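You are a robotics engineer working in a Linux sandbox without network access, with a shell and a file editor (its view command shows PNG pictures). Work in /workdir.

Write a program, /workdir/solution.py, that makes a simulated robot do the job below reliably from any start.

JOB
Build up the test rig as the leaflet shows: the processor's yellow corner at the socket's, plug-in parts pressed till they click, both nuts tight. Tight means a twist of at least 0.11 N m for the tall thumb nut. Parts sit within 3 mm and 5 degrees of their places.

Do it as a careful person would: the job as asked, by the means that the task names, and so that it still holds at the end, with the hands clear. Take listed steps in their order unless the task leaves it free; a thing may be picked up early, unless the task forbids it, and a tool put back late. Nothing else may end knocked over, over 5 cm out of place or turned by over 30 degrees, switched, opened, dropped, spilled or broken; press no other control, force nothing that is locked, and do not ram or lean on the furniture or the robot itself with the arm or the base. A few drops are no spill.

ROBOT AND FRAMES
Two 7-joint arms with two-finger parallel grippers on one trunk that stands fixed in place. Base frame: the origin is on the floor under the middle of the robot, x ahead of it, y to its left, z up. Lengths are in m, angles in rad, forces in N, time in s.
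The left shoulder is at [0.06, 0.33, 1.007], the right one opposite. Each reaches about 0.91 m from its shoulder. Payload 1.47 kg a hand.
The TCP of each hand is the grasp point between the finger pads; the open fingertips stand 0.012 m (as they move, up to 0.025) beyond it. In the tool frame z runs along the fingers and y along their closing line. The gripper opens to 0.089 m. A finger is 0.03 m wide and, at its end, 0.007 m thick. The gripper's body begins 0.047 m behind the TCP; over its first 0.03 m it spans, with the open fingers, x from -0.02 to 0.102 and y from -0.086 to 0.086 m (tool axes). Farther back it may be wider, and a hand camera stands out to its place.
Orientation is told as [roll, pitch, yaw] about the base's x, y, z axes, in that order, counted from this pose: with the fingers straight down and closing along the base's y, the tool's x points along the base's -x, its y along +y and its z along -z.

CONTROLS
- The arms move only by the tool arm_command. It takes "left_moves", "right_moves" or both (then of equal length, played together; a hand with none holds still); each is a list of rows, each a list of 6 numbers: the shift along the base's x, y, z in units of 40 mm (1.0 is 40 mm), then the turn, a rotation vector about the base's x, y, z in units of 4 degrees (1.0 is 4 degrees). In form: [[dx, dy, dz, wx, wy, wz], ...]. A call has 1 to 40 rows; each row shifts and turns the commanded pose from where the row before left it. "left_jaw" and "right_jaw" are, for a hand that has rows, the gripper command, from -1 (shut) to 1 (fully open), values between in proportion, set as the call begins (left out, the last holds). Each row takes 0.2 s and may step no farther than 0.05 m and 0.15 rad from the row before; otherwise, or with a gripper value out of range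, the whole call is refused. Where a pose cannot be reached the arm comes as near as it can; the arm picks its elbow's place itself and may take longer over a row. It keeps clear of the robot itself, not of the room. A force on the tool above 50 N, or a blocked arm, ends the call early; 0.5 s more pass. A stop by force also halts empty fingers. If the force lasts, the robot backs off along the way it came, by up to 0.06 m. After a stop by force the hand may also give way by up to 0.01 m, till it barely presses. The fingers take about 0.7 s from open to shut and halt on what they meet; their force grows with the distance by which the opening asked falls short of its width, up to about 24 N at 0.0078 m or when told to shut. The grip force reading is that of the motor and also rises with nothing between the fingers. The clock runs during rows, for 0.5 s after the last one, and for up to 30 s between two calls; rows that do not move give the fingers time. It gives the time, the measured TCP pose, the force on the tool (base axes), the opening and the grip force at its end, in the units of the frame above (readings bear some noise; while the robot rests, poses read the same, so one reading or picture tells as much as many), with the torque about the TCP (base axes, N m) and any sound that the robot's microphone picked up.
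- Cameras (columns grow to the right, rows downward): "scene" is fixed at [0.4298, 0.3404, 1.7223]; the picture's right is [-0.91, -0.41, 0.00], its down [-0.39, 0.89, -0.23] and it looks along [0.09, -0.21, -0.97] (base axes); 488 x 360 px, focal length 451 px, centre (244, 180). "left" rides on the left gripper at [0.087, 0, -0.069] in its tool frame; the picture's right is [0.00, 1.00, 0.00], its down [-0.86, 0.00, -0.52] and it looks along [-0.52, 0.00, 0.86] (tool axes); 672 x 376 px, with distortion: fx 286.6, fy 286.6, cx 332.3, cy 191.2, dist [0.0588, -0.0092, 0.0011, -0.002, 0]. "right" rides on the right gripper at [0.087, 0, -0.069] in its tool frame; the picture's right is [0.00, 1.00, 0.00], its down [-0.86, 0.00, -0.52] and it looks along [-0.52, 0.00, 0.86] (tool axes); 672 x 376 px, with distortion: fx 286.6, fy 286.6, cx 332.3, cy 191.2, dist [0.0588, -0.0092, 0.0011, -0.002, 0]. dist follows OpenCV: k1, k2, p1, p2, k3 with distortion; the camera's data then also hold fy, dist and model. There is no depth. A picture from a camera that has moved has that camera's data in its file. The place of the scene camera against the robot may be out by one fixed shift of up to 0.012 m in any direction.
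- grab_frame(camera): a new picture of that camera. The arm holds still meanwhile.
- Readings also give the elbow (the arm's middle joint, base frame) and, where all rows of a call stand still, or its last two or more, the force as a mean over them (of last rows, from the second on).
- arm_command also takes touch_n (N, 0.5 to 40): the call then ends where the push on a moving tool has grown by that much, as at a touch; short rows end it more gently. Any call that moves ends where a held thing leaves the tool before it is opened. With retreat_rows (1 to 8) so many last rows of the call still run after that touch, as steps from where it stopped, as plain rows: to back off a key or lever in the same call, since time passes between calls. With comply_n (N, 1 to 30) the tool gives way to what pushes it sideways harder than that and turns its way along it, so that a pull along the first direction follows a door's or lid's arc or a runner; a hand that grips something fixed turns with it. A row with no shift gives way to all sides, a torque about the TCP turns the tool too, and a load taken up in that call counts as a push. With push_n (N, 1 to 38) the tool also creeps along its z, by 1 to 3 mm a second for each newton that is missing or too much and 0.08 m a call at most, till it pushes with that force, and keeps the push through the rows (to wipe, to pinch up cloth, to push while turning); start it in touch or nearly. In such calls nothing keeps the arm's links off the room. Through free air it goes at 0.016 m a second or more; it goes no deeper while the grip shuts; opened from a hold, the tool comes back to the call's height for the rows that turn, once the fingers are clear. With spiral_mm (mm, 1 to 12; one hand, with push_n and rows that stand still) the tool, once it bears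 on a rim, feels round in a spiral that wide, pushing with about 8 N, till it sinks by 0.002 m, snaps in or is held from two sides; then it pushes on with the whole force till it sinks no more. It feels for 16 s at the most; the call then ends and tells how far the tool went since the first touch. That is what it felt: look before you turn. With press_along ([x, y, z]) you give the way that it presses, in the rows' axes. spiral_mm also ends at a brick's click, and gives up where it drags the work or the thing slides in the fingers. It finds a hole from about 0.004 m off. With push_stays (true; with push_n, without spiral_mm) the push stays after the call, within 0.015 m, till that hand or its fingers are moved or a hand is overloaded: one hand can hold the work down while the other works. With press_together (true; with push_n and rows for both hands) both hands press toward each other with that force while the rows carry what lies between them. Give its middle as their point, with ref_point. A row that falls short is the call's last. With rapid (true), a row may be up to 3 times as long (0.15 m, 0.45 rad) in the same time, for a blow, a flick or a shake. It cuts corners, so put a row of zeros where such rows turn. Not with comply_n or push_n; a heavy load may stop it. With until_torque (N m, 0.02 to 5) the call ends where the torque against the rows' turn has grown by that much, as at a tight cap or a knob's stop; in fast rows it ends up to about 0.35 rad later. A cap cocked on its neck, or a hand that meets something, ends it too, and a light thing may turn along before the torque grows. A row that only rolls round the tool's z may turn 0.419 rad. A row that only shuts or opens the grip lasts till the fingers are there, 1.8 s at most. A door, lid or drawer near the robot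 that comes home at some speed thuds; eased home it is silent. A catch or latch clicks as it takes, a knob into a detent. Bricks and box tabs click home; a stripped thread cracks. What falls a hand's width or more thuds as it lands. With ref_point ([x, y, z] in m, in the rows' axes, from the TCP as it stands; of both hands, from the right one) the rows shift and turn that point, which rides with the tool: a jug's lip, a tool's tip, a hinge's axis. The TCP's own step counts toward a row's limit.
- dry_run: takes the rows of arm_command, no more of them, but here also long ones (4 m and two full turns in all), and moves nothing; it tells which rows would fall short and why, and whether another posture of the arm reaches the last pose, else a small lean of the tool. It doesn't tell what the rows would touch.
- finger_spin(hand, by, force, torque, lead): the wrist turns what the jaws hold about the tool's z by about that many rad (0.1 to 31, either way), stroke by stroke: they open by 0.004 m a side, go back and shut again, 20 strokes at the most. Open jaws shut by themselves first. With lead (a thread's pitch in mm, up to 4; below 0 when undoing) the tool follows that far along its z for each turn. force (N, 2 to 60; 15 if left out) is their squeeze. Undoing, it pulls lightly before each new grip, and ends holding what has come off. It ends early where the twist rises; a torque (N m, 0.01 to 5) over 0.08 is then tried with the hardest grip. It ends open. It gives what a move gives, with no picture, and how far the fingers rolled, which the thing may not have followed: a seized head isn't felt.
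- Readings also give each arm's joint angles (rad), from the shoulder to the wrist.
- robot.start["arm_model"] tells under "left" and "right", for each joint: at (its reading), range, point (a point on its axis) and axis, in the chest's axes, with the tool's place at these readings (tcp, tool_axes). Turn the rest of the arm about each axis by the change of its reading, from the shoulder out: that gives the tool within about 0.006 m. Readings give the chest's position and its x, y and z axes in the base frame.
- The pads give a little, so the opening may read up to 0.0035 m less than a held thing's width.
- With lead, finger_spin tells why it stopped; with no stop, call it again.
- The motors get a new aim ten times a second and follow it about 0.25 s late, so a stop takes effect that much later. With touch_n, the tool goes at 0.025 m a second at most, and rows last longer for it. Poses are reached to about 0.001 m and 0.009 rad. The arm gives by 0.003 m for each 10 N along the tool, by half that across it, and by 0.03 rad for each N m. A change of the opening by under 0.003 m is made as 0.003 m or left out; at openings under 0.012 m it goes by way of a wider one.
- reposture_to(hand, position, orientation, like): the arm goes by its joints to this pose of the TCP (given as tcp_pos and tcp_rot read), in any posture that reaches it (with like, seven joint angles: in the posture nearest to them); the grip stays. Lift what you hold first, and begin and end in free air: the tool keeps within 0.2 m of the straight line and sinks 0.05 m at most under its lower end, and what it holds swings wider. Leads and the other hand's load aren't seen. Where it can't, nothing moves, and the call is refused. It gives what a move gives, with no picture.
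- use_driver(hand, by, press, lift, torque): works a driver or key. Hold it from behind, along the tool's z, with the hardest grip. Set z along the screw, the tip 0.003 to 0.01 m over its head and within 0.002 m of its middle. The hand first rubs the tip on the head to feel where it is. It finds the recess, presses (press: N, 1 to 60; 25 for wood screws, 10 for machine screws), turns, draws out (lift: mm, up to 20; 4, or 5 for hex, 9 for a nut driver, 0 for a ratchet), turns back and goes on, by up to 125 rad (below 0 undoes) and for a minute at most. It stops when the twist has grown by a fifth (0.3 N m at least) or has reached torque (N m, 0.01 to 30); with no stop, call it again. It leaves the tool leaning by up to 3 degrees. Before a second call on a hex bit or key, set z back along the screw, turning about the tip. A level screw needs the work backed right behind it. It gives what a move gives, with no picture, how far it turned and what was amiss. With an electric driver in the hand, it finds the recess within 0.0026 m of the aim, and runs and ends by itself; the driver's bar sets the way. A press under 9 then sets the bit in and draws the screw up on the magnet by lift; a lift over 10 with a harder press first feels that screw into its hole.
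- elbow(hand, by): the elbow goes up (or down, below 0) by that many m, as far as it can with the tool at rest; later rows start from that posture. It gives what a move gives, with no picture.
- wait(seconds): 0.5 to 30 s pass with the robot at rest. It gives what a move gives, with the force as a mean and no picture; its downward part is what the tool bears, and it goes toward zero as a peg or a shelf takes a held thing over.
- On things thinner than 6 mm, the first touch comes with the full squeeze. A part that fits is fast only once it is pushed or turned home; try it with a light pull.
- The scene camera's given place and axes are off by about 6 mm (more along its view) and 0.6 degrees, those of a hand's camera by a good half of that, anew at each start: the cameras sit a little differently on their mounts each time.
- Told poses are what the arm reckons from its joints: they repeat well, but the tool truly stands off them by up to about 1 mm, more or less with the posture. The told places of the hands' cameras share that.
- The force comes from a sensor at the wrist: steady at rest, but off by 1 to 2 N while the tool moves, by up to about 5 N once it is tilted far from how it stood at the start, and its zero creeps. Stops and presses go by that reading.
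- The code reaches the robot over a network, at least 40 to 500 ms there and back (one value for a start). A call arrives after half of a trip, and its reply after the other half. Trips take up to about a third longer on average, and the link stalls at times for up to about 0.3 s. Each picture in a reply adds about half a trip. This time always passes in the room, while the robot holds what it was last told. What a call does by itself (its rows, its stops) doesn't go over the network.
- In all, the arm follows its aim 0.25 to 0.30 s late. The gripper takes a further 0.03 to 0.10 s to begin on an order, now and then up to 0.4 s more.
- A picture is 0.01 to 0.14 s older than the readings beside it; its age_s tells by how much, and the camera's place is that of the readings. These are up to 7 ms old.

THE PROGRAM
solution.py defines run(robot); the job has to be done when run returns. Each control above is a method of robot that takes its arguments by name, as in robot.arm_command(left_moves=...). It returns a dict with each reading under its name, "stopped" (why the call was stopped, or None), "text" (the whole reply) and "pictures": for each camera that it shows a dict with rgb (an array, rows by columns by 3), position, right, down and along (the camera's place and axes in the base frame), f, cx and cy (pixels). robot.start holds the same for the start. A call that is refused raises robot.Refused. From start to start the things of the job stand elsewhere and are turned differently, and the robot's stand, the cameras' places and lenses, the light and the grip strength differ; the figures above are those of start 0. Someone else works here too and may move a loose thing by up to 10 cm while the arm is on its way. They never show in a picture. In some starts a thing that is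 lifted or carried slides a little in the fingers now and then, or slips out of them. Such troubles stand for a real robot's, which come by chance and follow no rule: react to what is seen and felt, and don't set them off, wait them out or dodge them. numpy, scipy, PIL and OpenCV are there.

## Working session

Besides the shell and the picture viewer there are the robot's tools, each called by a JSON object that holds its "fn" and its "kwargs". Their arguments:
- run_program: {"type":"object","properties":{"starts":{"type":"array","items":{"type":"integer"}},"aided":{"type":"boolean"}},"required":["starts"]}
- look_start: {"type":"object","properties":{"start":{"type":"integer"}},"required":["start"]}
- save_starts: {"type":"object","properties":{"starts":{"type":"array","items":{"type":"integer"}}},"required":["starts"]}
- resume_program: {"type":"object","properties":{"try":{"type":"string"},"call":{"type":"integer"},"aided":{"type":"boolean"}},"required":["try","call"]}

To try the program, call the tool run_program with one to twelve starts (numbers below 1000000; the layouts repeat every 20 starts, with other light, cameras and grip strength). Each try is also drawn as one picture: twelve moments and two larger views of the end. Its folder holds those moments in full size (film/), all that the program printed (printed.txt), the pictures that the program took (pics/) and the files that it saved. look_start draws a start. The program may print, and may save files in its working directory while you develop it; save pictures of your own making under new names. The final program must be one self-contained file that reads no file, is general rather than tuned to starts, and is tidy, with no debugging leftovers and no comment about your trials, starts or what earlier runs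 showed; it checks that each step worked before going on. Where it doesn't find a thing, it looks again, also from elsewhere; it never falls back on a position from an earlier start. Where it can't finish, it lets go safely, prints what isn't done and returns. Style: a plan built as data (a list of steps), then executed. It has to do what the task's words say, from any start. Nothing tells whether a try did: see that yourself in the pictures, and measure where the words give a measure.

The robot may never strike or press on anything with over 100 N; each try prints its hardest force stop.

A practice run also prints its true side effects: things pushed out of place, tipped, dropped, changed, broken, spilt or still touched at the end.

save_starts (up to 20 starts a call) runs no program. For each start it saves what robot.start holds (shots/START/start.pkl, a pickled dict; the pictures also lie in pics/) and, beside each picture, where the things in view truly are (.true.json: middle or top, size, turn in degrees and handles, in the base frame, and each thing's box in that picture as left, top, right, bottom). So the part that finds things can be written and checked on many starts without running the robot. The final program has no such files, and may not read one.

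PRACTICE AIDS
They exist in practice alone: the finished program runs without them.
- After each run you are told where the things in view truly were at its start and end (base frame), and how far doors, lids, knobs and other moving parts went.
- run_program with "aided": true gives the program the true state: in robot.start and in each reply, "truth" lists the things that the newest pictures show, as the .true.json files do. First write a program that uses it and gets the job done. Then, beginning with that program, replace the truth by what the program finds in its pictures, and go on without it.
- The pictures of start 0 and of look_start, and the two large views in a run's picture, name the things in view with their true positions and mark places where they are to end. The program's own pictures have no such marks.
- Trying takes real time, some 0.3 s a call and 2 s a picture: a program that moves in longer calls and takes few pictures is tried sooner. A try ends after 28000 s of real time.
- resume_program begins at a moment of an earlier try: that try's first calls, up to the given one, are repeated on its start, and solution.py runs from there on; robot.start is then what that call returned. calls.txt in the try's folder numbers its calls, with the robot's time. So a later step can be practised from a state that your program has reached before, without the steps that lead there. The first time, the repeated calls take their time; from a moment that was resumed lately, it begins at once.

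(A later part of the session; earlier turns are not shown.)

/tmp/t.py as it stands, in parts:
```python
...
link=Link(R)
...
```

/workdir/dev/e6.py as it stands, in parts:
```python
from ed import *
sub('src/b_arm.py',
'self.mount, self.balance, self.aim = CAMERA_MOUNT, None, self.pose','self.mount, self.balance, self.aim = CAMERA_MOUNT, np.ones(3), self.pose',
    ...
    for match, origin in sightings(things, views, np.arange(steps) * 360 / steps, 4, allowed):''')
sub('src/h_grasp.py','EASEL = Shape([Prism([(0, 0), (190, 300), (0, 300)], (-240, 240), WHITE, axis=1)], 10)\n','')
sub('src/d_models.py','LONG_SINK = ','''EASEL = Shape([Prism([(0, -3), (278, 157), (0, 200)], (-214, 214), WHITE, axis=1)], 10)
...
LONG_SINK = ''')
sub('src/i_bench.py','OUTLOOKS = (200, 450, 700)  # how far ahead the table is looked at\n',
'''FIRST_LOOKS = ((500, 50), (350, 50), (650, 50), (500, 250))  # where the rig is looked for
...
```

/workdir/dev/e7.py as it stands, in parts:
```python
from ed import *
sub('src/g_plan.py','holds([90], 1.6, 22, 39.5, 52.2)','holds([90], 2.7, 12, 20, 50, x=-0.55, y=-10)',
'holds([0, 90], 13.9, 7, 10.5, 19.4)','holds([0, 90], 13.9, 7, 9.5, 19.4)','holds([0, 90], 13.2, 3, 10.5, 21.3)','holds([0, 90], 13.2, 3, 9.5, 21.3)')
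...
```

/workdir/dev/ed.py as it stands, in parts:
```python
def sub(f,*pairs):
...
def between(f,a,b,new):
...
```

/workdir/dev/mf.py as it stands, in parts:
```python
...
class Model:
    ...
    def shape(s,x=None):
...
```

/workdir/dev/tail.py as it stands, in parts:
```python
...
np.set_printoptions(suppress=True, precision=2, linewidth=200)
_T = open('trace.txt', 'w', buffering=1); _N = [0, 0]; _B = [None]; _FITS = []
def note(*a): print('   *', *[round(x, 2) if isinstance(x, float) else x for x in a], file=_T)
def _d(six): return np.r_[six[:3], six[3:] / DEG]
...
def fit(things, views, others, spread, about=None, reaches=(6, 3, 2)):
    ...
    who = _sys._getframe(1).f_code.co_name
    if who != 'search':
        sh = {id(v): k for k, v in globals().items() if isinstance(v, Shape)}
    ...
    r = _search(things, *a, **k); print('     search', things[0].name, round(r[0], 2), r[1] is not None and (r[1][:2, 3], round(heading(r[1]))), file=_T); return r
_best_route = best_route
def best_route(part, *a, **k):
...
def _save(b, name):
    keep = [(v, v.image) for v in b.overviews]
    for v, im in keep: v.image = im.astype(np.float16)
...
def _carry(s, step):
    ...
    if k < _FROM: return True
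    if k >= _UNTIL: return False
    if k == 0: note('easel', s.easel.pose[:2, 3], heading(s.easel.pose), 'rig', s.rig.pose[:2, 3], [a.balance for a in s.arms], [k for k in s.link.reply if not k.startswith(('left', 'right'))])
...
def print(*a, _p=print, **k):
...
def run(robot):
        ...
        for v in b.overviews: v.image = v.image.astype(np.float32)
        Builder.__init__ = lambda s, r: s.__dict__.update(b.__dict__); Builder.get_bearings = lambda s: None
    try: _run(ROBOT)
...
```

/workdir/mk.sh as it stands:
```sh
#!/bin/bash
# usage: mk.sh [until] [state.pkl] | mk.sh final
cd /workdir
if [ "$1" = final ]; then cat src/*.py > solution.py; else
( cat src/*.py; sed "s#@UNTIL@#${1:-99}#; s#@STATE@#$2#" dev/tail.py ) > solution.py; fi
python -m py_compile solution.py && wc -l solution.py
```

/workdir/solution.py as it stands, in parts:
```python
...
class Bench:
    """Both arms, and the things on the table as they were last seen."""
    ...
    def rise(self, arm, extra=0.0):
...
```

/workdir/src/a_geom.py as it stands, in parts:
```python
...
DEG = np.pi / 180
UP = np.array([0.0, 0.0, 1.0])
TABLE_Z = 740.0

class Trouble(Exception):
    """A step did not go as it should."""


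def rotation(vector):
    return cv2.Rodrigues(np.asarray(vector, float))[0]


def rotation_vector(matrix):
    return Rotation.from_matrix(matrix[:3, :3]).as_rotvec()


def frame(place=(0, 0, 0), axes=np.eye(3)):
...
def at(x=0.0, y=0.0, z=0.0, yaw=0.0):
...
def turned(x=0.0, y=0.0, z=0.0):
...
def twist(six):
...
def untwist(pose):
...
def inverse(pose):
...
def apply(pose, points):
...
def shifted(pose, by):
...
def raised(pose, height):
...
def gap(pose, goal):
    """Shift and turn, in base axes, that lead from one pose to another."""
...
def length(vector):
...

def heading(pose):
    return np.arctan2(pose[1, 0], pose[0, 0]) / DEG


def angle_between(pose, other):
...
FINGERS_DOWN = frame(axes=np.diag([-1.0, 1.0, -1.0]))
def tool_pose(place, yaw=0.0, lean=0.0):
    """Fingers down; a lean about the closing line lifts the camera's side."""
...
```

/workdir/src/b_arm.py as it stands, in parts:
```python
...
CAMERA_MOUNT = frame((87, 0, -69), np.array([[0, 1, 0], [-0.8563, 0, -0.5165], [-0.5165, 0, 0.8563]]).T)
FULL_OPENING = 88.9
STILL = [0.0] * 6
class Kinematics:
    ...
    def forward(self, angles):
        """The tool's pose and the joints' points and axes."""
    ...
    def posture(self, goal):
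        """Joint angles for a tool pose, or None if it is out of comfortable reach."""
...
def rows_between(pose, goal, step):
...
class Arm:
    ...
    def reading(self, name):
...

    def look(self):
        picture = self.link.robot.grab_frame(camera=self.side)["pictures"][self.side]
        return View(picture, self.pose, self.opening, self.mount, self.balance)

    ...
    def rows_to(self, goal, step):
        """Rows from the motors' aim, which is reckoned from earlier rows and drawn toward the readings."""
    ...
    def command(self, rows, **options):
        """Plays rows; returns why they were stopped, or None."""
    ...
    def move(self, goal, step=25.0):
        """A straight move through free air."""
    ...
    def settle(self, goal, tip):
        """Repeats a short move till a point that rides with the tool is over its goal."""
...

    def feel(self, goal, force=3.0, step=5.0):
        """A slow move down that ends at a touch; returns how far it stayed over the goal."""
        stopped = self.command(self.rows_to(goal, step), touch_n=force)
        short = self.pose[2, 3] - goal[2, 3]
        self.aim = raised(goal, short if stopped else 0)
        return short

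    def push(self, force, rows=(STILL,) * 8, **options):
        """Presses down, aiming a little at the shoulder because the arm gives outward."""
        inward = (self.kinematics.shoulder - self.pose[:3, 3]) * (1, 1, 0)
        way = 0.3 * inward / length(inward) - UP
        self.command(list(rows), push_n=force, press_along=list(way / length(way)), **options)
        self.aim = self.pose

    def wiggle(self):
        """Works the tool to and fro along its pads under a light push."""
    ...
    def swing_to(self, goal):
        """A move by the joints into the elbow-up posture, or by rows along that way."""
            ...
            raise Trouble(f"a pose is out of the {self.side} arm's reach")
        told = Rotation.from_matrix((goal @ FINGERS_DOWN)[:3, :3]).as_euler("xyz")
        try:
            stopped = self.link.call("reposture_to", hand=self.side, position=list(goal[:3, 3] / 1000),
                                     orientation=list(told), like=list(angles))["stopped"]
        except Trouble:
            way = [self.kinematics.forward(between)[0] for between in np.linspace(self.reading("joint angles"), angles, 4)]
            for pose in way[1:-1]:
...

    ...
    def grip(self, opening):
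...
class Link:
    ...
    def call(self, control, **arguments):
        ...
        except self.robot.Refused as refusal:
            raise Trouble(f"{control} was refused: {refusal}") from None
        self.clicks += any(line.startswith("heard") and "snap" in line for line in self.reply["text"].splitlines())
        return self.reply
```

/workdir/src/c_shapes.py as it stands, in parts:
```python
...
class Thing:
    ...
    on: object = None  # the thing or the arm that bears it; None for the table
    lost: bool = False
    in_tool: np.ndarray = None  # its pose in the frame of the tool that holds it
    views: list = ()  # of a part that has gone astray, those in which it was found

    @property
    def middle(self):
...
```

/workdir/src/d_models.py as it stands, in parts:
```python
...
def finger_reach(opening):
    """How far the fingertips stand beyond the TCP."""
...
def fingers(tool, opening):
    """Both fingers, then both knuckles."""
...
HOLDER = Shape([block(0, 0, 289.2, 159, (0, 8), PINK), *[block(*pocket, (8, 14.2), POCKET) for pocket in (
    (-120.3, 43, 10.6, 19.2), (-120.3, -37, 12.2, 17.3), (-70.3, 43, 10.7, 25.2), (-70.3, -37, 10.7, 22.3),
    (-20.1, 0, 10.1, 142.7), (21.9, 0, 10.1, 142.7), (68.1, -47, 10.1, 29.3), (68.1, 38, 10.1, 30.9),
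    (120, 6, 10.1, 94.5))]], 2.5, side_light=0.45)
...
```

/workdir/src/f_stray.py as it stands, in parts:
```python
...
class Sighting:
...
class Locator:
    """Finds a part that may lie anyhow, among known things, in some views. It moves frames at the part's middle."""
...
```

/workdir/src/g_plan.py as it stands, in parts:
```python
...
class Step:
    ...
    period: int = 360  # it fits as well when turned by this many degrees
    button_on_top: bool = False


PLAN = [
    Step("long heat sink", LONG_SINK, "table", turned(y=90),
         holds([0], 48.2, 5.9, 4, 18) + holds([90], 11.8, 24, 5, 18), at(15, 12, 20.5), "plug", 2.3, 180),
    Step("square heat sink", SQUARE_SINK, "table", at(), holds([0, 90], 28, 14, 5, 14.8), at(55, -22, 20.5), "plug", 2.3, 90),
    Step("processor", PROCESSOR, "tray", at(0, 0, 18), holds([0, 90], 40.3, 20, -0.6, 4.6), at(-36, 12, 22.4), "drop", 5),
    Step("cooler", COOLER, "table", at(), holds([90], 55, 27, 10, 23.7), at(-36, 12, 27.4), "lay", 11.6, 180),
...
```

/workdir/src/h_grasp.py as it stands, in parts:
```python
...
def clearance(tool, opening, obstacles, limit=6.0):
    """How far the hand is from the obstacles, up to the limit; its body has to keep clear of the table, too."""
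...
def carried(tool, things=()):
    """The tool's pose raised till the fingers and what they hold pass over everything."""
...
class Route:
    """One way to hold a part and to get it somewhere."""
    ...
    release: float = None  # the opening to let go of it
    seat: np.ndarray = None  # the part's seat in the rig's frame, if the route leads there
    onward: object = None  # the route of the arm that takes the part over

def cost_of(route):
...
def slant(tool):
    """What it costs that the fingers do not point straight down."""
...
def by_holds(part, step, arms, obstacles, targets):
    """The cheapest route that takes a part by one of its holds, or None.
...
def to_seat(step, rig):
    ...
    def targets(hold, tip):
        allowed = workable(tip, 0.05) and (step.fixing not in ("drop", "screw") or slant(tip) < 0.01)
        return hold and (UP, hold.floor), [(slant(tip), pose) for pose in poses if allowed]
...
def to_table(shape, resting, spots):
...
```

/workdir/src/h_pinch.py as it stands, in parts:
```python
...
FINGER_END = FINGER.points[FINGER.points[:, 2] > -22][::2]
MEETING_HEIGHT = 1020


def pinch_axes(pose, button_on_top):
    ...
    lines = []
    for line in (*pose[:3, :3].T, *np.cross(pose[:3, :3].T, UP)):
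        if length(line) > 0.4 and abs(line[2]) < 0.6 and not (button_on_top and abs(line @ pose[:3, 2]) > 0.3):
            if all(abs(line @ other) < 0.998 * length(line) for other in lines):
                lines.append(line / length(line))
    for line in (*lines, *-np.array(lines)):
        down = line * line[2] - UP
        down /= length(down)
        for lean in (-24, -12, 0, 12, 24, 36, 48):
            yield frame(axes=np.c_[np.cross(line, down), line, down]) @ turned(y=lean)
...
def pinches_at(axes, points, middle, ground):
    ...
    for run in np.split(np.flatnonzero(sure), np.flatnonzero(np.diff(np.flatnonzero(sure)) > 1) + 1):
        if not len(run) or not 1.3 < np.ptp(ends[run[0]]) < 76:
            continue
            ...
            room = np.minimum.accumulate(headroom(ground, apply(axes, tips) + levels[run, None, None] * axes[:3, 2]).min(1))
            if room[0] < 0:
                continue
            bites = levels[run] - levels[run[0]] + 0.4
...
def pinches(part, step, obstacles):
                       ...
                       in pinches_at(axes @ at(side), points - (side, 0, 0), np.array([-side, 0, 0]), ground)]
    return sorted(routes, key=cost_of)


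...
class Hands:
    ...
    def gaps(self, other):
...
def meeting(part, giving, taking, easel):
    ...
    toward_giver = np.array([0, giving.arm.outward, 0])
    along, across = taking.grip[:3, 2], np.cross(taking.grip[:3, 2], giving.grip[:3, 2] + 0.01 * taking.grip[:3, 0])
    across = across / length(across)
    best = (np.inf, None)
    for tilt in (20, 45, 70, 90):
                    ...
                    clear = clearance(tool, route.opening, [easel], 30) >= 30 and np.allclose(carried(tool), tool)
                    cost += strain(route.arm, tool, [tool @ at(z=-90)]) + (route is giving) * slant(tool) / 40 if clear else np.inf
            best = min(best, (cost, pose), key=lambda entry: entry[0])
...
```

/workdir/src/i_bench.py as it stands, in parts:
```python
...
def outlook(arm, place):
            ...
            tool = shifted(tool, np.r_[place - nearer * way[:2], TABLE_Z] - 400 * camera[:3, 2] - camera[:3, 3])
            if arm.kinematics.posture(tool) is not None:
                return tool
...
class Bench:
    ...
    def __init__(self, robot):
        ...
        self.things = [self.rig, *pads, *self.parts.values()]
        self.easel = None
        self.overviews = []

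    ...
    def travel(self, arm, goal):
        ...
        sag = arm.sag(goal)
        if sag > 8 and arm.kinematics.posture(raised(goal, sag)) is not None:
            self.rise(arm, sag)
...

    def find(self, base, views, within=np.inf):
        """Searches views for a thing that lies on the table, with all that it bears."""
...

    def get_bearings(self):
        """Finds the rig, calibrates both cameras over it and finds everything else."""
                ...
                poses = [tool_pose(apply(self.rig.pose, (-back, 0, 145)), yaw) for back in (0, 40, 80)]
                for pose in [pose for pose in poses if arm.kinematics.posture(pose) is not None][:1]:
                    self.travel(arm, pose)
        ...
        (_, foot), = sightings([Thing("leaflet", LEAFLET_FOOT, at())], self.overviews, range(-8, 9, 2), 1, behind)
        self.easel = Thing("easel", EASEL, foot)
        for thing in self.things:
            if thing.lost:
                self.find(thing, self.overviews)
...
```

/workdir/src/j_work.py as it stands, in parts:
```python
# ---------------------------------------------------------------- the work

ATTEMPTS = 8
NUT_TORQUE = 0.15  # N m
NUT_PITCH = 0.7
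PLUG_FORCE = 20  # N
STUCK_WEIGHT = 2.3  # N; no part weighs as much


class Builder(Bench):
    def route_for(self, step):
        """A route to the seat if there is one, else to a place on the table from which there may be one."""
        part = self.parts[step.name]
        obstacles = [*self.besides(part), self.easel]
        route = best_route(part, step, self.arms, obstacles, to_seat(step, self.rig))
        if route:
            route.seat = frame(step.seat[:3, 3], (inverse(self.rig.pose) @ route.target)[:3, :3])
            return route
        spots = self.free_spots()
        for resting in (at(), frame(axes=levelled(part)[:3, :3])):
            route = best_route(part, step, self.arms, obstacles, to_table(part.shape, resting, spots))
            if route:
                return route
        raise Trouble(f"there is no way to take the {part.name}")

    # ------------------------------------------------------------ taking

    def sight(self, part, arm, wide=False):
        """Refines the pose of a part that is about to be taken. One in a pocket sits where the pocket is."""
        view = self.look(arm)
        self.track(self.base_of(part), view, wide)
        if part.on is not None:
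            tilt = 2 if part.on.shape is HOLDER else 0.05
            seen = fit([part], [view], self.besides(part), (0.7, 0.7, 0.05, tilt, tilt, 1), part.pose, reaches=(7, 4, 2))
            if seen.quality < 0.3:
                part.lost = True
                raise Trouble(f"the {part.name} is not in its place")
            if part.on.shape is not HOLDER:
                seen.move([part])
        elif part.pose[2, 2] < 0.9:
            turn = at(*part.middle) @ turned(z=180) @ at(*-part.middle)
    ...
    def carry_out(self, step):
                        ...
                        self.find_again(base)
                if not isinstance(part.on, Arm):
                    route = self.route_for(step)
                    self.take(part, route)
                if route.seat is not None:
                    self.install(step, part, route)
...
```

View /workdir/v/o.png

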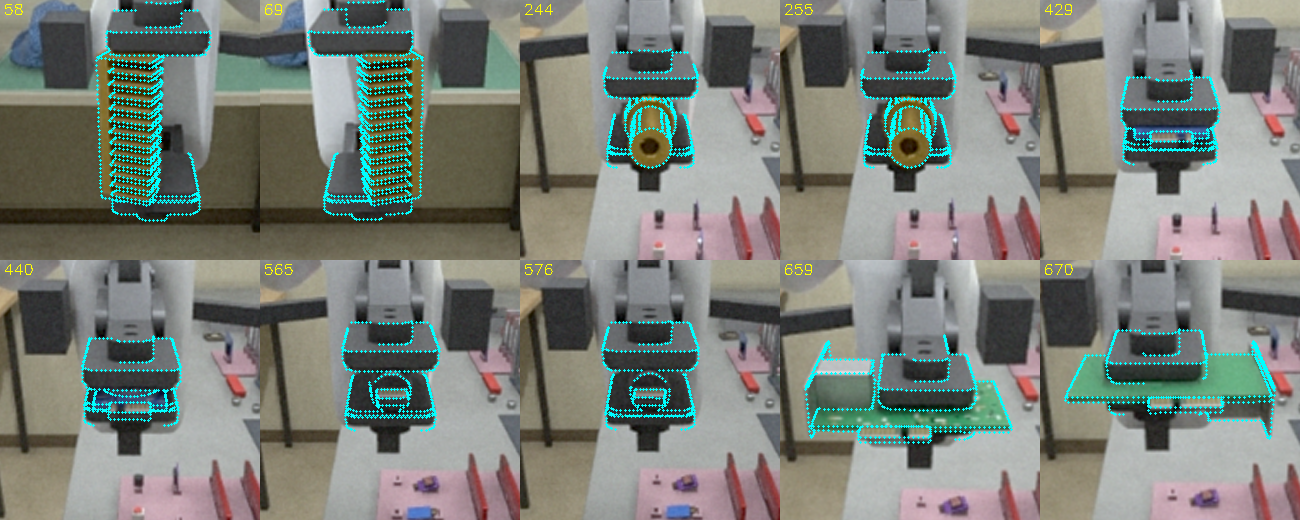

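```bash
cd /workdir && cp -r src src_v11pre && cd dev && python - <<'EOF'
exec(open('ed.py').read())
sub('src/a_geom.py','''class Trouble(Exception):
    """A step did not go as it should."""
''','''class Trouble(Exception):
    """A step did not go as it should, and may be tried again."""


class Refusal(Trouble):
    """The robot refused a call and did not move."""


class Impasse(Exception):
    """A step cannot be done."""
''','''def heading(pose):''','''def unit(vector):
    return vector / length(vector)


def heading(pose):''')
sub('src/b_arm.py','''    def feel(self, goal, force=3.0, step=5.0):
        """A slow move down that ends at a touch; returns how far it stayed over the goal."""
        stopped = self.command(self.rows_to(goal, step), touch_n=force)
        short = self.pose[2, 3] - goal[2, 3]
        self.aim = raised(goal, short if stopped else 0)
        return short
''','''    def feel(self, goal, force=3.0, step=5.0, back=UP):
        """A slow move that ends at a touch; returns how far it stayed short of the goal, along `back`."""
        stopped = self.command(self.rows_to(goal, step), touch_n=force)
        short = gap(goal, self.pose)[0] @ back
        self.aim = shifted(goal, back * short if stopped else 0)
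        return short
''','''        way = 0.3 * inward / length(inward) - UP
        self.command(list(rows), push_n=force, press_along=list(way / length(way)), **options)
''','''        self.command(list(rows), push_n=force, press_along=list(unit(0.3 * unit(inward) - UP)), **options)
''','''        except Trouble:
            way =''','''        except Refusal:
            way =''','''raise Trouble(f"{control} was refused''','''raise Refusal(f"{control} was refused''','''        return self.reply
''','''        if "left the tool" in (self.reply["stopped"] or ""):
            raise Trouble("it slipped out of the fingers")
        return self.reply
''','''        told = Rotation.from_matrix((goal @ FINGERS_DOWN)[:3, :3]).as_euler("xyz")
''','''        told = Rotation.from_matrix((goal @ FINGERS_DOWN @ turned(0.002, 0.002))[:3, :3]).as_euler("xyz")  # off gimbal lock
''','''    def look(self):
''','''    def reaches(self, pose):
        return self.kinematics.posture(pose) is not None

    def look(self):
''')
sub('src/c_shapes.py','''    lost: bool = False
    in_tool: np.ndarray = None  # its pose in the frame of the tool that holds it
    views: list = ()  # of a part that has gone astray, those in which it was found
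''','''    lost: bool = False  # it is not known where it is
    stray: bool = False  # it may lie anyhow and on anything
    views: list = ()  # those in which a stray part was found
    in_tool: np.ndarray = None  # its pose in the frame of the tool that holds it
    misses: tuple = ()  # the grips by which it did not come up
''')
sub('src/h_grasp.py','''    seat: np.ndarray = None  # the part's seat in the rig's frame, if the route leads there
''','','''(step.fixing not in ("drop", "screw") or slant(tip) < 0.01)''','''(step.fixing not in ("drop", "screw") or slant(tip) < 0.025)''')
sub('src/h_pinch.py','''(*pose[:3, :3].T, *np.cross(pose[:3, :3].T, UP))''','''(*np.cross(pose[:3, :3].T, UP), *pose[:3, :3].T)''',
'''                lines.append(line / length(line))''','''                lines.append(unit(line))''',
'''        down = line * line[2] - UP
        down /= length(down)
''','''        down = unit(line * line[2] - UP)
''','''1.3 < np.ptp(ends[run[0]]) < 76:''','''np.ptp(ends[run[0]]) > 1.3:''','''            if room[0] < 0:
''','''            if room[0] < 0 or high - low + 2 * spare > FULL_OPENING:
''','''    return sorted(routes, key=cost_of)
''','''    for route in routes:
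        route.cost += 2.5 * sum(abs(route.grip[:3, 1] @ miss[:3, 1]) > 0.9 and length(gap(route.grip, miss)[0]) < 15
                                for miss in part.misses)
    return sorted(routes, key=cost_of)
''','''    along, across = taking.grip[:3, 2], np.cross(taking.grip[:3, 2], giving.grip[:3, 2] + 0.01 * taking.grip[:3, 0])
    across = across / length(across)
''','''    along, across = taking.grip[:3, 2], unit(np.cross(taking.grip[:3, 2], giving.grip[:3, 2] + 0.01 * taking.grip[:3, 0]))
''','at(z=-90)','at(z=-STANDOFF)','MEETING_HEIGHT = 1020\n','MEETING_HEIGHT = 1020\nSTANDOFF = 90  # from which a hand comes in to take a part over\n')
between('src/i_bench.py','    def find(self, base','    def get_bearings','''    def look_round(self, arm, place, yaws=(90, 180, 270, 0)):
        """Close views of a place on the table from several sides."""
        views, inward = [], unit(np.array([450, 150 * arm.outward]) - place)
        for yaw in yaws:
            for nearer in (0, 40, 80, 120):
                pose = carried(tool_pose((*(place + nearer * inward), TABLE_Z), yaw))
                if arm.reaches(pose) and clearance(pose, 20, [self.easel]) > 0:
                    self.travel(arm, pose)
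                    if arm.opening > 45:
                        arm.grip(20)
                    views.append(self.look(arm))
                    break
        return views

    def nearest_arm(self, place):
        return min(self.arms, key=lambda arm: length(place - arm.kinematics.shoulder[:2]))

    def find(self, base, views, within=np.inf):
        """Searches views for a thing that lies on the table, with all that it bears."""
        group, others = self.group(base), self.besides(*self.group(base))
        origin = at(*base.middle[:2], TABLE_Z)
        allowed = np.linalg.norm(CELLS - base.middle[:2], axis=2) < within
        score, found = search(moved(group, inverse(origin)), views, others, allowed)
        if score > 0.15 and (base.lost or length(gap(origin, found)[0]) > 8):
            for thing in group:
                thing.pose = found @ inverse(origin) @ thing.pose
            base.lost = False
        return not base.lost

    def find_again(self, base):
        """Looks round the place where a thing was, then over the whole table."""
        place = base.middle[:2]
        if place.any() and self.find(base, self.overview(self.nearest_arm(place), [place - (80, 0), place + (40, 0)]), 180):
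            return True
        self.survey()
        return self.find(base, self.overviews)

    def take_stock(self):
        """Looks over the table for things that have been moved."""
        self.survey()
        for thing in self.besides():
            if thing.on is None and not thing.stray:
                self.find(thing, self.overviews, 130)

    def sighting(self, part, place):
        """Looks for a stray part round about a place; returns the best sighting and the views."""
        arm = self.nearest_arm(place)
        views = self.look_round(arm, place)
        if len(views) < 3:
            views += self.look_round(arm.other, place)
        if len(views) < 2:
            return Sighting(0, 0, None), views
        last = shifted(part.pose, (*(place - part.middle[:2]), 0))
        return Locator(part.shape, views, self.besides(part), self.table_corner).find(last), views

    def locate(self, part):
        """Finds a part wherever and however it lies: near its last place, else farther and farther off."""
        last = part.middle[:2]
        tiles = [self.rig.middle[:2] + (x, y) for x in (-130, 80) for y in (-200, 0, 200, 380)]
        for place in (last, *sorted(tiles, key=lambda tile: length(tile - last))):
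            seen, views = self.sighting(part, place)
            if seen.quality > 0.45 and length(apply(seen.pose, part.shape.middle)[:2] - place) > 30:
                seen, views = self.sighting(part, apply(seen.pose, part.shape.middle)[:2])
            if seen.quality > 0.5:
                part.pose, part.views, part.lost, part.stray = seen.pose, views, False, True
                return
        raise Impasse("it cannot be found")

''')
sub('src/i_bench.py','''        self.easel = None
''','''        self.easel = self.table_corner = None
''','''        self.easel = Thing("easel", EASEL, foot)
''','''        self.easel = Thing("easel", EASEL, foot)
        self.table_corner = self.rig.middle[:2] - (225, 310)
''','''            if arm.kinematics.posture(tool) is not None:''','''            if arm.reaches(tool):''',
'''arm.kinematics.posture(raised(goal, sag)) is not None''','''arm.reaches(raised(goal, sag))''',
'''[pose for pose in poses if arm.kinematics.posture(pose) is not None][:1]''','''[pose for pose in poses if arm.reaches(pose)][:1]''')
open('/workdir/src/j_work.py','w').write('''# ---------------------------------------------------------------- the work

ATTEMPTS = 10
NUT_TORQUE = 0.15  # N m
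NUT_PITCH = 0.7
PLUG_FORCE = 20  # N
STUCK_WEIGHT = 2.3  # N; no part weighs as much


def grips(route):
    return max(0.5, route.width - 4) < route.arm.opening < route.width + 2


def in_tool(part, route):
    """A part's pose in a hand that has just closed on it; the pads centre and align it."""
    off = untwist(inverse(route.arm.pose) @ part.pose @ route.grip)
    return twist(off * (1, 0, 1, 0, 1, 0)) @ inverse(route.grip)


def present_route(part):
    """The grip in which a part is held now."""
    arm = part.on
    return Route(0, inverse(part.in_tool), arm.opening, min(arm.opening + 8, FULL_OPENING), arm=arm)


class Builder(Bench):
    # ------------------------------------------------------------ planning

    def moves_for(self, step, part):
        """The moves, as (action, route), that bring a part to its seat or at least to a better place on the table."""
        held = isinstance(part.on, Arm)
        arms, obstacles = [part.on] if held else self.arms, [*self.besides(part), self.easel]
        seat = to_seat(step, self.rig)

        def table(resting):
            return to_table(part.shape, resting, self.free_spots())

        def moves(route, last):
            handing = [(self.hand_over, route)] if route.onward else []
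            return ([] if held else [(self.take, route)]) + handing + [(last, route.onward or route)]

        if not held and len(part.misses) < 2:
            if route := by_holds(part, step, arms, obstacles, seat):
                return moves(route, self.install)
            if route := step.store == "table" and by_holds(part, step, arms, obstacles, table(at())):
                return moves(route, self.set_down)
        routes = [present_route(part)] if held else pinches(part, step, self.besides(part))
        route = by_pinches(part, routes, arms, obstacles, seat)
        if cost_of(route) > 4:
            onward = seatings(part, step, [arm.other for arm in arms], self.rig, obstacles)
            route = min(route, by_handover(part, routes, onward, obstacles, self.easel), key=cost_of)
        if route:
            return moves(route, self.install)
        for resting in [at()] * step.stands + [frame(axes=levelled(part)[:3, :3]), *Locator.FACES[2:]]:
            if route := by_pinches(part, routes, arms, obstacles, table(resting)):
                return moves(route, self.set_down)
        part.lost = part.stray and not held
        raise Trouble("there is no way to move it")

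    # ------------------------------------------------------------ taking

    def sight(self, part, arm, wide=False):
        """Refines the pose of a part that is about to be taken. One in a pocket sits where the pocket is."""
        view = self.look(arm)
        if part.stray:
            self.follow(part, view)
            return
        self.track(self.base_of(part), view, wide)
        if part.on is not None:
            tilt = 2 if part.on.shape is HOLDER else 0.05
            seen = fit([part], [view], self.besides(part), (0.7, 0.7, 0.05, tilt, tilt, 1), part.pose, reaches=(7, 4, 2))
            if seen.quality < 0.3:
                part.on, part.lost, part.stray = None, True, True
                raise Trouble("it is not in its place")
            if part.on.shape is not HOLDER:
                seen.move([part])
        elif part.pose[2, 2] < 0.9:
            turn = at(*part.middle) @ turned(z=180) @ at(*-part.middle)
            as_is, about = [fit(moved([part], motion), [view], self.besides(part), (2, 2, 0.3, 0.01, 0.01, 3), reaches=(4, 2))
                            for motion in (np.eye(4), turn)]
            if about.quality > as_is.quality + 0.03:
                part.pose = about.motion @ turn @ part.pose

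    def follow(self, part, view):
        """Refines the place and heading of a stray part by one more view."""
        others = self.besides(part)
        part.views = [*part.views, view]
        fit([part], part.views, others, (2, 2, 2, 0.01, 0.01, 4), reaches=(4, 2)).move([part])
        seen = fit([part], [view], others, (1.5, 1.5, 0.2, 0.01, 0.01, 1.5), reaches=(5, 2))
        if seen.quality < 0.25:
            part.lost = True
            raise Trouble("it is not where it was")
        seen.move([part])

    def take(self, step, part, route):
        arm, planned, tool = route.arm, Thing(part.name, part.shape, part.pose), part.pose @ route.grip
        back = unit(UP - tool[2, 1] * tool[:3, 1])  # upward, along the pads
        over = (part.vertices @ back).max() - (fingers(tool, 20)[0].vertices @ back).min()
        self.travel(arm, carried(shifted(tool, back * (over + 15))))
        arm.grip(route.opening)
        for room in (15, 4):
            self.sight(part, arm, wide=True)
            if length(part.middle - planned.middle) > 8 or angle_between(part.pose, planned.pose) > 12:
                raise Trouble("it lies otherwise than planned")
            arm.move(shifted(part.pose @ route.grip, back * (over + room)))
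        self.sight(part, arm)
        part.misses += (route.grip,)
        try:
            self.reach_down(part.pose @ route.grip, route, back)
            self.lift(part, route, back)
        except Trouble:
            part.lost = part.stray
            arm.grip(route.opening)
            arm.move(shifted(arm.pose, back * (over + 15)), 10)
            self.take_stock()
            raise
        part.misses = part.misses[:-1]

    @staticmethod
    def reach_down(tool, route, back):
        """Brings the open fingers round a part; for a thin one they find the ground by touch."""
        arm = route.arm
        if route.grounded:
            advance = max(0, finger_reach(route.width) - finger_reach(route.opening))
            short = arm.feel(shifted(tool, 3 * back), back=back) + 3
            if short < 4.5:
                short = arm.feel(shifted(tool, -(2.5 + advance) * back), 2, 1, back) - 2.5
                arm.move(shifted(arm.aim, (advance + 0.1) * back))
        else:
            short = arm.feel(tool, back=back)
        note("short", short)
        if short > 2.5 + route.grounded:
            raise Trouble("the fingers met something on the way to it")

    @staticmethod
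    def lift(part, route, back):
        arm, unloaded = route.arm, route.arm.reading("force")
        arm.grip(0)
        if not grips(route):
            raise Trouble("the fingers did not close on it")
        held, down = in_tool(part, route), arm.pose
        arm.move(shifted(down, 9 * back), 3)
        note("lifted", arm.reading("force") - unloaded)
        if unloaded[2] - arm.reading("force")[2] > STUCK_WEIGHT:
            arm.feel(down, back=back)
            raise Trouble("it did not come up")
        part.on, part.in_tool, part.stray, part.views = arm, held, False, ()

    # ------------------------------------------------------------ from hand to hand

    def bring(self, part, target):
        self.travel(part.on, carried(target @ inverse(part.in_tool), [Thing(part.name, part.shape, target)]))
        self.in_hand(part.on)

    @staticmethod
    def come_near(arm, goal):
        """Brings the idle arm in from its own side, ending with a straight move."""
        aside = shifted(goal, (0, 90 * arm.outward, 0))
        arm.swing_to(aside if arm.reaches(aside) else goal)
        arm.move(goal)

    def measure(self, part, views):
        """Finds how a part sits in the fingers from the other hand's views, and puts it where that hand sees it."""
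        arm, own = part.on, self.look(part.on)
        hand, tips = fingers(arm.pose, arm.opening), arm.pose @ at(z=finger_reach(arm.opening) - 6)
        seen = fit(hand[:2], views, [part, *hand[2:]], (1.5, 1.5, 1.5, 0.2, 0.2, 0.2), tips, reaches=(5, 3, 2))
        seen.move([part, own, *hand, *own.fingers])
        tool, tips, results = seen.motion @ arm.pose, seen.motion @ tips, []
        for shift, turn in ((0, 0), (5, 0), (0, -12), (0, 12), (0, -28), (0, 28)):
            motion = tips @ at(z=shift) @ turned(y=turn) @ inverse(tips)
            seen = fit(moved([part], motion), [*views, own], hand, (3, 1, 3, 3, 8, 3), tips, reaches=(7, 4, 2))
            results.append((seen.quality - 0.03 * bool(shift or turn), seen.motion @ motion @ part.pose))
        quality, pose = max(results, key=lambda result: result[0])
        note("measured", quality, _d(untwist(inverse(tips) @ pose @ inverse(part.pose) @ tips)))
        if quality < 0.35:
            raise Trouble("it does not sit in the fingers as it should")
        part.pose, part.in_tool = pose, inverse(tool) @ pose

    def inspect(self, part):
        """Shows a held part to the other hand's camera, in case it has slid in the fingers."""
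        arm, viewer, views = part.on, part.on.other, []
        self.travel(arm, at(430, 0, MEETING_HEIGHT) @ turned(x=-90 * arm.outward) @ FINGERS_DOWN)
        self.in_hand(arm)
        viewer.grip(FULL_OPENING)
        for tilt in (90, 35):
            tool = turned(x=-tilt * viewer.outward) @ tool_pose((0, 0, 0), 90 * viewer.outward)
            ray = (tool @ CAMERA_MOUNT)[:3, :3] @ (0, -0.2, 1) * (150 + 0.45 * length(part.shape.high - part.shape.low))
            tool = shifted(tool, part.middle - ray - (tool @ CAMERA_MOUNT)[:3, 3])
            viewer.move(tool) if views else self.come_near(viewer, tool)
            views.append(viewer.look())
        viewer.move(shifted(viewer.pose, (0, 100 * viewer.outward, 30)))
        self.measure(part, views)

    def hand_over(self, step, part, route):
        onward, taker, views = route.onward, route.onward.arm, []

        def room(offset):
            return Hands([replace(onward, grip=onward.grip @ offset)]).gaps(Hands([present_route(part)]))[0]

        self.bring(part, route.target)
        taker.grip(onward.opening)
        waiting = part.pose @ onward.grip @ at(z=-STANDOFF)
        self.come_near(taker, waiting)
        offsets = [at(yaw=50), at(yaw=-50), at(y=50), at(y=-50), at(x=-50), at(x=50)]
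        for offset in [offset for offset in offsets if taker.reaches(waiting @ offset)
                       and abs(taker.reading("joint angles")[6] + heading(offset) * DEG) < 2.9
                       and room(at(z=-STANDOFF) @ offset) > 12][:2] + [at()]:
            taker.move(waiting @ offset)
            views.append(taker.look())
        self.measure(part, views)
        note("room", room(at()))
        if room(at()) < 0:
            raise Trouble("the hands are in each other's way")
        tool = part.pose @ onward.grip
        try:
            taker.move(tool @ at(z=-45))
            if taker.feel(tool, back=-tool[:3, 2]) > 2.5:
                raise Trouble("the hands met")
            taker.grip(0)
            if not grips(onward):
                raise Trouble("the other hand did not get hold of it")
            part.on, part.in_tool = taker, in_tool(part, onward)
        finally:
            leaving = route if part.on is taker else onward
            leaving.arm.grip(leaving.opening)
            leaving.arm.move(leaving.arm.pose @ at(z=-STANDOFF), 12)

    # ------------------------------------------------------------ putting

    def let_go(self, part, opening, base):
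        arm = part.on
        self.in_hand(arm)
        arm.grip(opening)
        part.on = base
        arm.move(raised(arm.pose, 45), 15)

    def set_down(self, step, part, route):
        arm = part.on
        self.bring(part, route.target)
        goal = route.target @ inverse(part.in_tool)
        if arm.feel(raised(goal, 4)) > 8:
            self.take_stock()
            raise Trouble("the place on the table is not free")
        arm.feel(raised(goal, -4), 2, 1)
        self.let_go(part, route.release, None)
        if step.store == "table" and part.pose[2, 2] > 0.9:
            part.pose = levelled(part)
        else:
            part.lost = part.stray = True

    def install(self, step, part, route):
        arm, seat = part.on, frame(step.seat[:3, 3], (inverse(self.rig.pose) @ route.target)[:3, :3])

        def goal(height):
            return self.rig.pose @ raised(seat, height) @ inverse(part.in_tool)

        def height():
            return arm.pose[2, 3] - goal(0)[2, 3]

        self.bring(part, self.rig.pose @ seat)
        for room in (25, 10):
            self.track(self.rig, self.look(arm), wide=True)
            arm.move(goal(step.lead_in + room))
        self.track(self.rig, self.look(arm))
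        if arm.feel(goal(step.lead_in + 4)) < 1.5:
            arm.settle(goal(step.lead_in + 4), part.in_tool[:3, 3])
        clicks = self.link.clicks
        arm.feel(goal(-3), 2.5, 1.5)
        note("touch", height(), arm.reading("force"))
        if step.fixing != "drop" and height() > step.lead_in - 1.5:
            arm.push(8, spiral_mm=3)
            note("spiral", height())
        if step.fixing == "plug" and not self.press_home(arm, clicks):
            arm.move(raised(arm.pose, 25), 5)
            self.inspect(part)
            raise Trouble("it did not click home")
        tight = step.fixing != "screw" or self.tighten(arm)
        note("pressed", height())
        self.let_go(part, route.release, self.rig)
        part.pose = self.rig.pose @ seat
        if not (tight and self.is_seated(step, part, arm)):
            part.on, part.lost, part.stray = None, True, True
            raise Trouble("it is not in its seat")

    def press_home(self, arm, clicks):
        for attempt in range(3):
            if self.link.clicks > clicks:
                break
            if attempt:
                arm.wiggle()
                note("wiggled")
            arm.push(PLUG_FORCE + 2 * attempt)
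        arm.push(1.5, (STILL,) * 5)
        return self.link.clicks > clicks

    def tighten(self, arm):
        for _ in range(4):
            stopped = self.link.call("finger_spin", hand=arm.side, by=31, force=15, torque=NUT_TORQUE, lead=NUT_PITCH)["stopped"]
            arm.aim = arm.pose
            if stopped:
                return "torque asked" in stopped
        return False

    def is_seated(self, step, part, arm):
        """Whether a part is seen in its seat. One that has not clicked is looked at from two more sides."""
        views = [self.look(arm)]
        self.track(self.rig, views[0])
        if step.fixing == "plug" and fit([part], views, self.besides(part), (0.7, 0.7, 1.5, 2, 2, 2)).quality > 0.3:
            return True
        yaw = heading(arm.pose @ FINGERS_DOWN)
        views += self.look_round(arm, part.middle[:2], (yaw + 120, yaw - 120))
        seen = fit([part], views, self.besides(part), (2, 2, 2, 4, 4, 4), reaches=(7, 4, 2))
        note("seated", seen.quality, _d(seen.change))
        return seen.quality > 0.35 and length(seen.change[:3]) < 2.2 and length(seen.change[3:5]) < 3.5 * DEG

    # ------------------------------------------------------------ the steps

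    def update(self, step, part):
        """Makes sure that it is known where the rig and a part are."""
        if isinstance(part.on, Arm):
            part.on.grip(0)
            self.in_hand(part.on)
            if part.on.opening < 0.5:
                part.on, part.lost, part.stray = None, True, True
        for base in (self.rig, self.base_of(part)):
            if base.lost and not base.stray and not self.find_again(base):
                if base is not part:
                    raise Trouble(f"the {base.name} cannot be found")
                part.stray = True
        if part.lost:
            self.locate(part)
            if step.store == "table" and np.abs(part.vertices - apply(levelled(part), part.shape.vertices)).max() < 2:
                part.pose, part.stray = levelled(part), False

    def carry_out(self, step):
        part = self.parts[step.name]
        for _ in range(ATTEMPTS):
            try:
                self.update(step, part)
                for action, route in self.moves_for(step, part):
                    action(step, part, route)
            except Trouble as trouble:
                print(f"{step.name}: {trouble}")
            if part.on is self.rig:
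                return
        raise Impasse(f"{ATTEMPTS} attempts failed")

    def withdraw(self):
        """Lays down whatever is still held, and takes both hands away."""
        for arm in self.arms:
            for part in self.in_hand(arm):
                route = present_route(part)
                for _, spot in self.free_spots():
                    tool = shifted(arm.pose, (*(spot - part.middle[:2]), 0))
                    tool = carried(tool_pose((*spot, TABLE_Z), heading(tool @ FINGERS_DOWN)), [])
                    if arm.reaches(raised(tool, 80)):
                        self.travel(arm, raised(tool, 80))
                        break
                arm.feel(raised(arm.pose, TABLE_Z - arm.pose[2, 3]), step=10)
                self.let_go(part, route.opening, None)
        for arm in self.arms:
            self.park(arm)


def run(robot):
    builder, steps = Builder(robot), list(PLAN)
    try:
        builder.get_bearings()
        while steps:
            builder.carry_out(steps[0])
            steps.pop(0)
    except (Trouble, Impasse) as reason:
        print(f"Stopped at the {steps[0].name}: {reason}. Not done: {', '.join(step.name for step in steps)}.")
    try:
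        builder.withdraw()
    except Trouble as trouble:
        print(f"The hands could not be taken away: {trouble}.")
''')
sub('src/g_plan.py','''    button_on_top: bool = False
''','''    button_on_top: bool = False

    @property
    def stands(self):
        """Whether the part can be set down upright on the table."""
        return self.store == "table" or self.fixing == "drop"
''')
EOF
grep -n "tool_pose((0, 0, 0), -90 \* other" -A2 collect.py; python - <<'EOF'
exec(open('/workdir/dev/ld.py').read())
for o in (1,-1):
  for elev in (0,55):
    tool = turned(x=-(90 - elev) * o) @ tool_pose((0, 0, 0), -90 * o)
    tool = max((tool, tool @ turned(z=180)), key=lambda t: t[2, 0] - 0.01 * t[1, 0] * o)
    t2=turned(x=-(90-elev) * o) @ tool_pose((0, 0, 0), 90 * o)
    print(o,elev,tool[:3,0],t2[:3,0],np.allclose(tool,t2))
EOF
```

```text
43:                        tool = turned(x=-(90 - elev) * other.outward) @ tool_pose((0, 0, 0), -90 * other.outward)
44-                        tool = max((tool, tool @ turned(z=180)), key=lambda t: t[2, 0] - 0.01 * t[1, 0] * other.outward)
45-                        cam = tool @ CAMERA_MOUNT
1 0 [ 0. -0.  1.] [-0. -0.  1.] True
1 55 [ 0.   -0.82  0.57] [-0.   -0.82  0.57] True
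-1 0 [-0.  0.  1.] [-0.  0.  1.] True
-1 55 [-0.    0.82  0.57] [-0.    0.82  0.57] True
```

```bash
cd /workdir/dev && python - <<'EOF'
exec(open('ed.py').read())
sub('src/b_arm.py','''    def look(self):
''','''    def is_near(self, pose):
        """Whether a pose is reached without much change of the present posture."""
        return self.reaches(pose) and np.abs(self.kinematics.posture(pose) - self.reading("joint angles")).max() < 1.3

    def look(self):
''')
sub('src/j_work.py','''        for offset in [offset for offset in offsets if taker.reaches(waiting @ offset)
                       and abs(taker.reading("joint angles")[6] + heading(offset) * DEG) < 2.9
                       and room(at(z=-STANDOFF) @ offset) > 12][:2] + [at()]:
''','''        offsets = [offset for offset in offsets if taker.is_near(waiting @ offset) and room(at(z=-STANDOFF) @ offset) > 12]
        for offset in (*offsets[:2], at()):
''')
between('src/j_work.py','    def moves_for','    # ------------------------------------------------------------ taking','''    def route_by_holds(self, step, part):
        """A route by the part's own holds, to the seat or into an upright stand, and the action that it ends with."""
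        obstacles = [*self.besides(part), self.easel]
        if route := by_holds(part, step, self.arms, obstacles, to_seat(step, self.rig)):
            return route, self.install
        if step.store == "table":
            return by_holds(part, step, self.arms, obstacles, to_table(part.shape, at(), self.free_spots())), self.set_down
        return None, None

    def route_to_seat(self, step, part, routes, arms):
        """The best of some pinches that leads to the seat, in one hand or by way of the other."""
        obstacles = [*self.besides(part), self.easel]
        route = by_pinches(part, routes, arms, obstacles, to_seat(step, self.rig))
        if cost_of(route) < 4:
            return route
        onward = seatings(part, step, [arm.other for arm in arms], self.rig, obstacles)
        return min(route, by_handover(part, routes, onward, obstacles, self.easel), key=cost_of)

    def route_to_table(self, step, part, routes, arms):
        """The best of some pinches that leads to a free spot, upright if it can be, else lying."""
        obstacles, spots = [*self.besides(part), self.easel], self.free_spots()
        restings = [frame(axes=levelled(part)[:3, :3]), *Locator.FACES[2:]]
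        for resting in [at()] * step.stands + [resting for resting in restings if step.stands or abs(resting[2, 2]) < 0.5]:
            if route := by_pinches(part, routes, arms, obstacles, to_table(part.shape, resting, spots)):
                return route
        return None

    def moves_for(self, step, part):
        """The moves, as (action, route), that bring a part to its seat or at least to a better place on the table."""
        held, route = isinstance(part.on, Arm), None
        if not held and len(part.misses) < 2:
            route, last = self.route_by_holds(step, part)
        if not route:
            choice = ([present_route(part)], [part.on]) if held else (pinches(part, step, self.besides(part)), self.arms)
            route, last = self.route_to_seat(step, part, *choice) if part.setbacks < 3 else None, self.install
            if not route:
                route, last = self.route_to_table(step, part, *choice), self.set_down
        if not route:
            part.lost = part.stray
            raise Trouble("there is no way to move it")
        moves = [(self.hand_over, route), (last, route.onward)] if route.onward else [(last, route)]
        return moves if held else [(self.take, route), *moves]

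''')
between('src/j_work.py','    def withdraw','def run','''    def withdraw(self, step):
        """Lays the step's part down if it is still held, and takes both hands away."""
        part = self.parts[step.name]
        if isinstance(part.on, Arm):
            arm, held = part.on, present_route(part)
            if route := self.route_to_table(step, part, [held], [arm]):
                self.bring(part, route.target)
            arm.feel(raised(arm.pose, TABLE_Z - arm.pose[2, 3]), step=10)
            self.let_go(part, held.opening, None)
        for arm in self.arms:
            self.park(arm)


''')
between('src/j_work.py','def run',None,'''def run(robot):
    builder, step = Builder(robot), PLAN[0]
    try:
        builder.get_bearings()
        for step in PLAN:
            builder.carry_out(step)
    except (Trouble, Impasse) as reason:
        undone = [later.name for later in PLAN if builder.parts[later.name].on is not builder.rig]
        print(f"Stopped at the {step.name}: {reason}. Not done: {', '.join(undone)}.")
    try:
        builder.withdraw(step)
    except Trouble as trouble:
        print(f"The hands could not be taken away: {trouble}.")
''')
sub('src/j_work.py','''                print(f"{step.name}: {trouble}")
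''','''                print(f"{step.name}: {trouble}")
                part.setbacks += 1
''','''        for base in (self.rig, self.base_of(part)):
            if base.lost and not''','''        if not isinstance(part.on, Arm):
            part.setbacks = 0
        for base in (self.rig, self.base_of(part)):
            if base.lost and not''')
sub('src/c_shapes.py','''    misses: tuple = ()  # the grips by which it did not come up
''','''    misses: tuple = ()  # the grips by which it did not come up
    setbacks: int = 0  # how often something has gone wrong since it was taken
''')
between('dev/tail.py','_best_route = ','_cal = ','''_mf = Builder.moves_for
def _moves(s, step, part):
    t = _tm.process_time(); M = _mf(s, step, part)
    print('     route', *[a.__name__ for a, r in M], *[(r.arm.side[0], round(r.cost, 1), 'w%.1f/%.1f' % (r.width, r.opening), 'g' * int(r.grounded), 'slant', round(np.arccos(-(part.pose @ r.grip)[2, 2].clip(-1, 1)) / DEG), round(np.arccos(-(r.target @ r.grip)[2, 2].clip(-1, 1)) / DEG), r.grip[:3, 3].round(), r.grip[:3, 2].round(1)) for r in (M[0][1], M[0][1].onward) if r], f'{_tm.process_time() - t:.1f}s', file=_T); return M
Builder.moves_for = _moves
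_lf = Locator.find
def _lfind(s, last):
    t = _tm.process_time(); _Q[0] = 1
    try: r = _lf(s, last)
    finally: _Q[0] = 0
    sh = {id(v): k for k, v in globals().items() if isinstance(v, Shape)}
    _FITS.append(dict(who='locate', things=[('part', sh[id(s.shape)], r.pose)], others=[(x.name, sh[id(x.shape)], x.pose) for x in s.others], views=[(v.meta, v.pose) for v in s.views], last=last, corner=s.corner, motion=np.eye(4)))
    print(f'     * locate#{len(_FITS) - 1} q{r.quality:.2f} s{r.score:.0f}', apply(r.pose, s.shape.middle), 'tilt', round(np.arccos(r.pose[2, 2].clip(-1, 1)) / DEG), f'{_tm.process_time() - t:.1f}s', file=_T); return r
Locator.find = _lfind
''')
sub('dev/tail.py',"_FITS = []\n","_FITS = []; _Q = [0]\n","    if who != 'search':","    if who != 'search' and not _Q[0]:","    if k >= _UNTIL: return False","    if k >= _UNTIL: raise Impasse('until')",
"    keep = [(v, v.image) for v in b.overviews]","    for t in b.things: t.views = ()\n    keep = [(v, v.image) for v in b.overviews]",
"        Builder.__init__ = ","        b.arms[0].other, b.arms[1].other = b.arms[::-1]; b.table_corner = b.rig.middle[:2] - (225, 310)\n        Builder.__init__ = ")
open('/workdir/dev/drop.py','w').write('''
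# ======== dev: deliberate drops, to practise the recovery
import re as _re
_DROP = [None]
_bring = Bench.travel
def _dbring(b, part, target, _b=Builder.bring):
    if _DROP[0] is None: return _b(b, part, target)
    rng, _DROP[0] = _DROP[0], None; arm = part.on; b.rise(arm)
    f = rng.choice([0, rng.uniform(0.05, 0.8)], p=[0.5, 0.5])
    end = carried(target @ inverse(part.in_tool), [Thing('p', part.shape, target)]); start = arm.pose
    if f and arm.reaches(end):
        mid = arm.kinematics.forward(arm.reading('joint angles') * (1 - f) + f * arm.kinematics.posture(end))[0]
        mid = raised(mid, start[2, 3] - mid[2, 3])
        if arm.reaches(mid): b.travel(arm, mid)
    else: arm.move(raised(start, -rng.uniform(10, 50)))
    way = (end[:3, 3] - start[:3, 3]) if f else UP
    arm.command(rows_between(arm.pose, shifted(arm.pose, 30 * unit(way)), 8), **{f'{arm.side}_jaw': float(np.clip(2 * (arm.opening + 22) / FULL_OPENING - 1, -1, 1))}); arm.aim = arm.pose
    raise Trouble('DELIBERATE DROP')
Builder.bring = _dbring
def _run(robot):
    b = Builder(robot); b.get_bearings()
    start = int(_re.search(r'start(\\d+)', _os.getcwd()).group(1)); rng = np.random.default_rng(start)
    for k in @STEPS@:
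        step = PLAN[abs(k) % 100]; _DROP[0] = rng if 0 <= k < 100 else None
        try: b.carry_out(step)
        except (Trouble, Impasse) as t:
            print('FAILED', step.name, t)
            try: b.withdraw(step)
            except Trouble as t: print('withdraw', t)
        finally: _pk.dump(_FITS, open('fits.pkl', 'wb'))
    b.withdraw(step)
''')
open('/workdir/mkdrop.sh','w').write('''#!/bin/bash
# mkdrop.sh 'python expression in start giving the steps (k: with drop, 100+k: without)'
cd /workdir; ./mk.sh > /dev/null; python - "$1" <<'E'
import sys
open('/workdir/solution.py','a').write(open('/workdir/dev/drop.py').read().replace('@STEPS@',sys.argv[1]))
E
python -m py_compile solution.py && wc -l solution.py
''')
EOF
chmod +x ../mkdrop.sh; cd ..; python -m pyflakes --version 2>/dev/null; ./mkdrop.sh '[[7,9],[15,10],[0,12],[14,11]][start%4]'
```

```text
2241 solution.py
```

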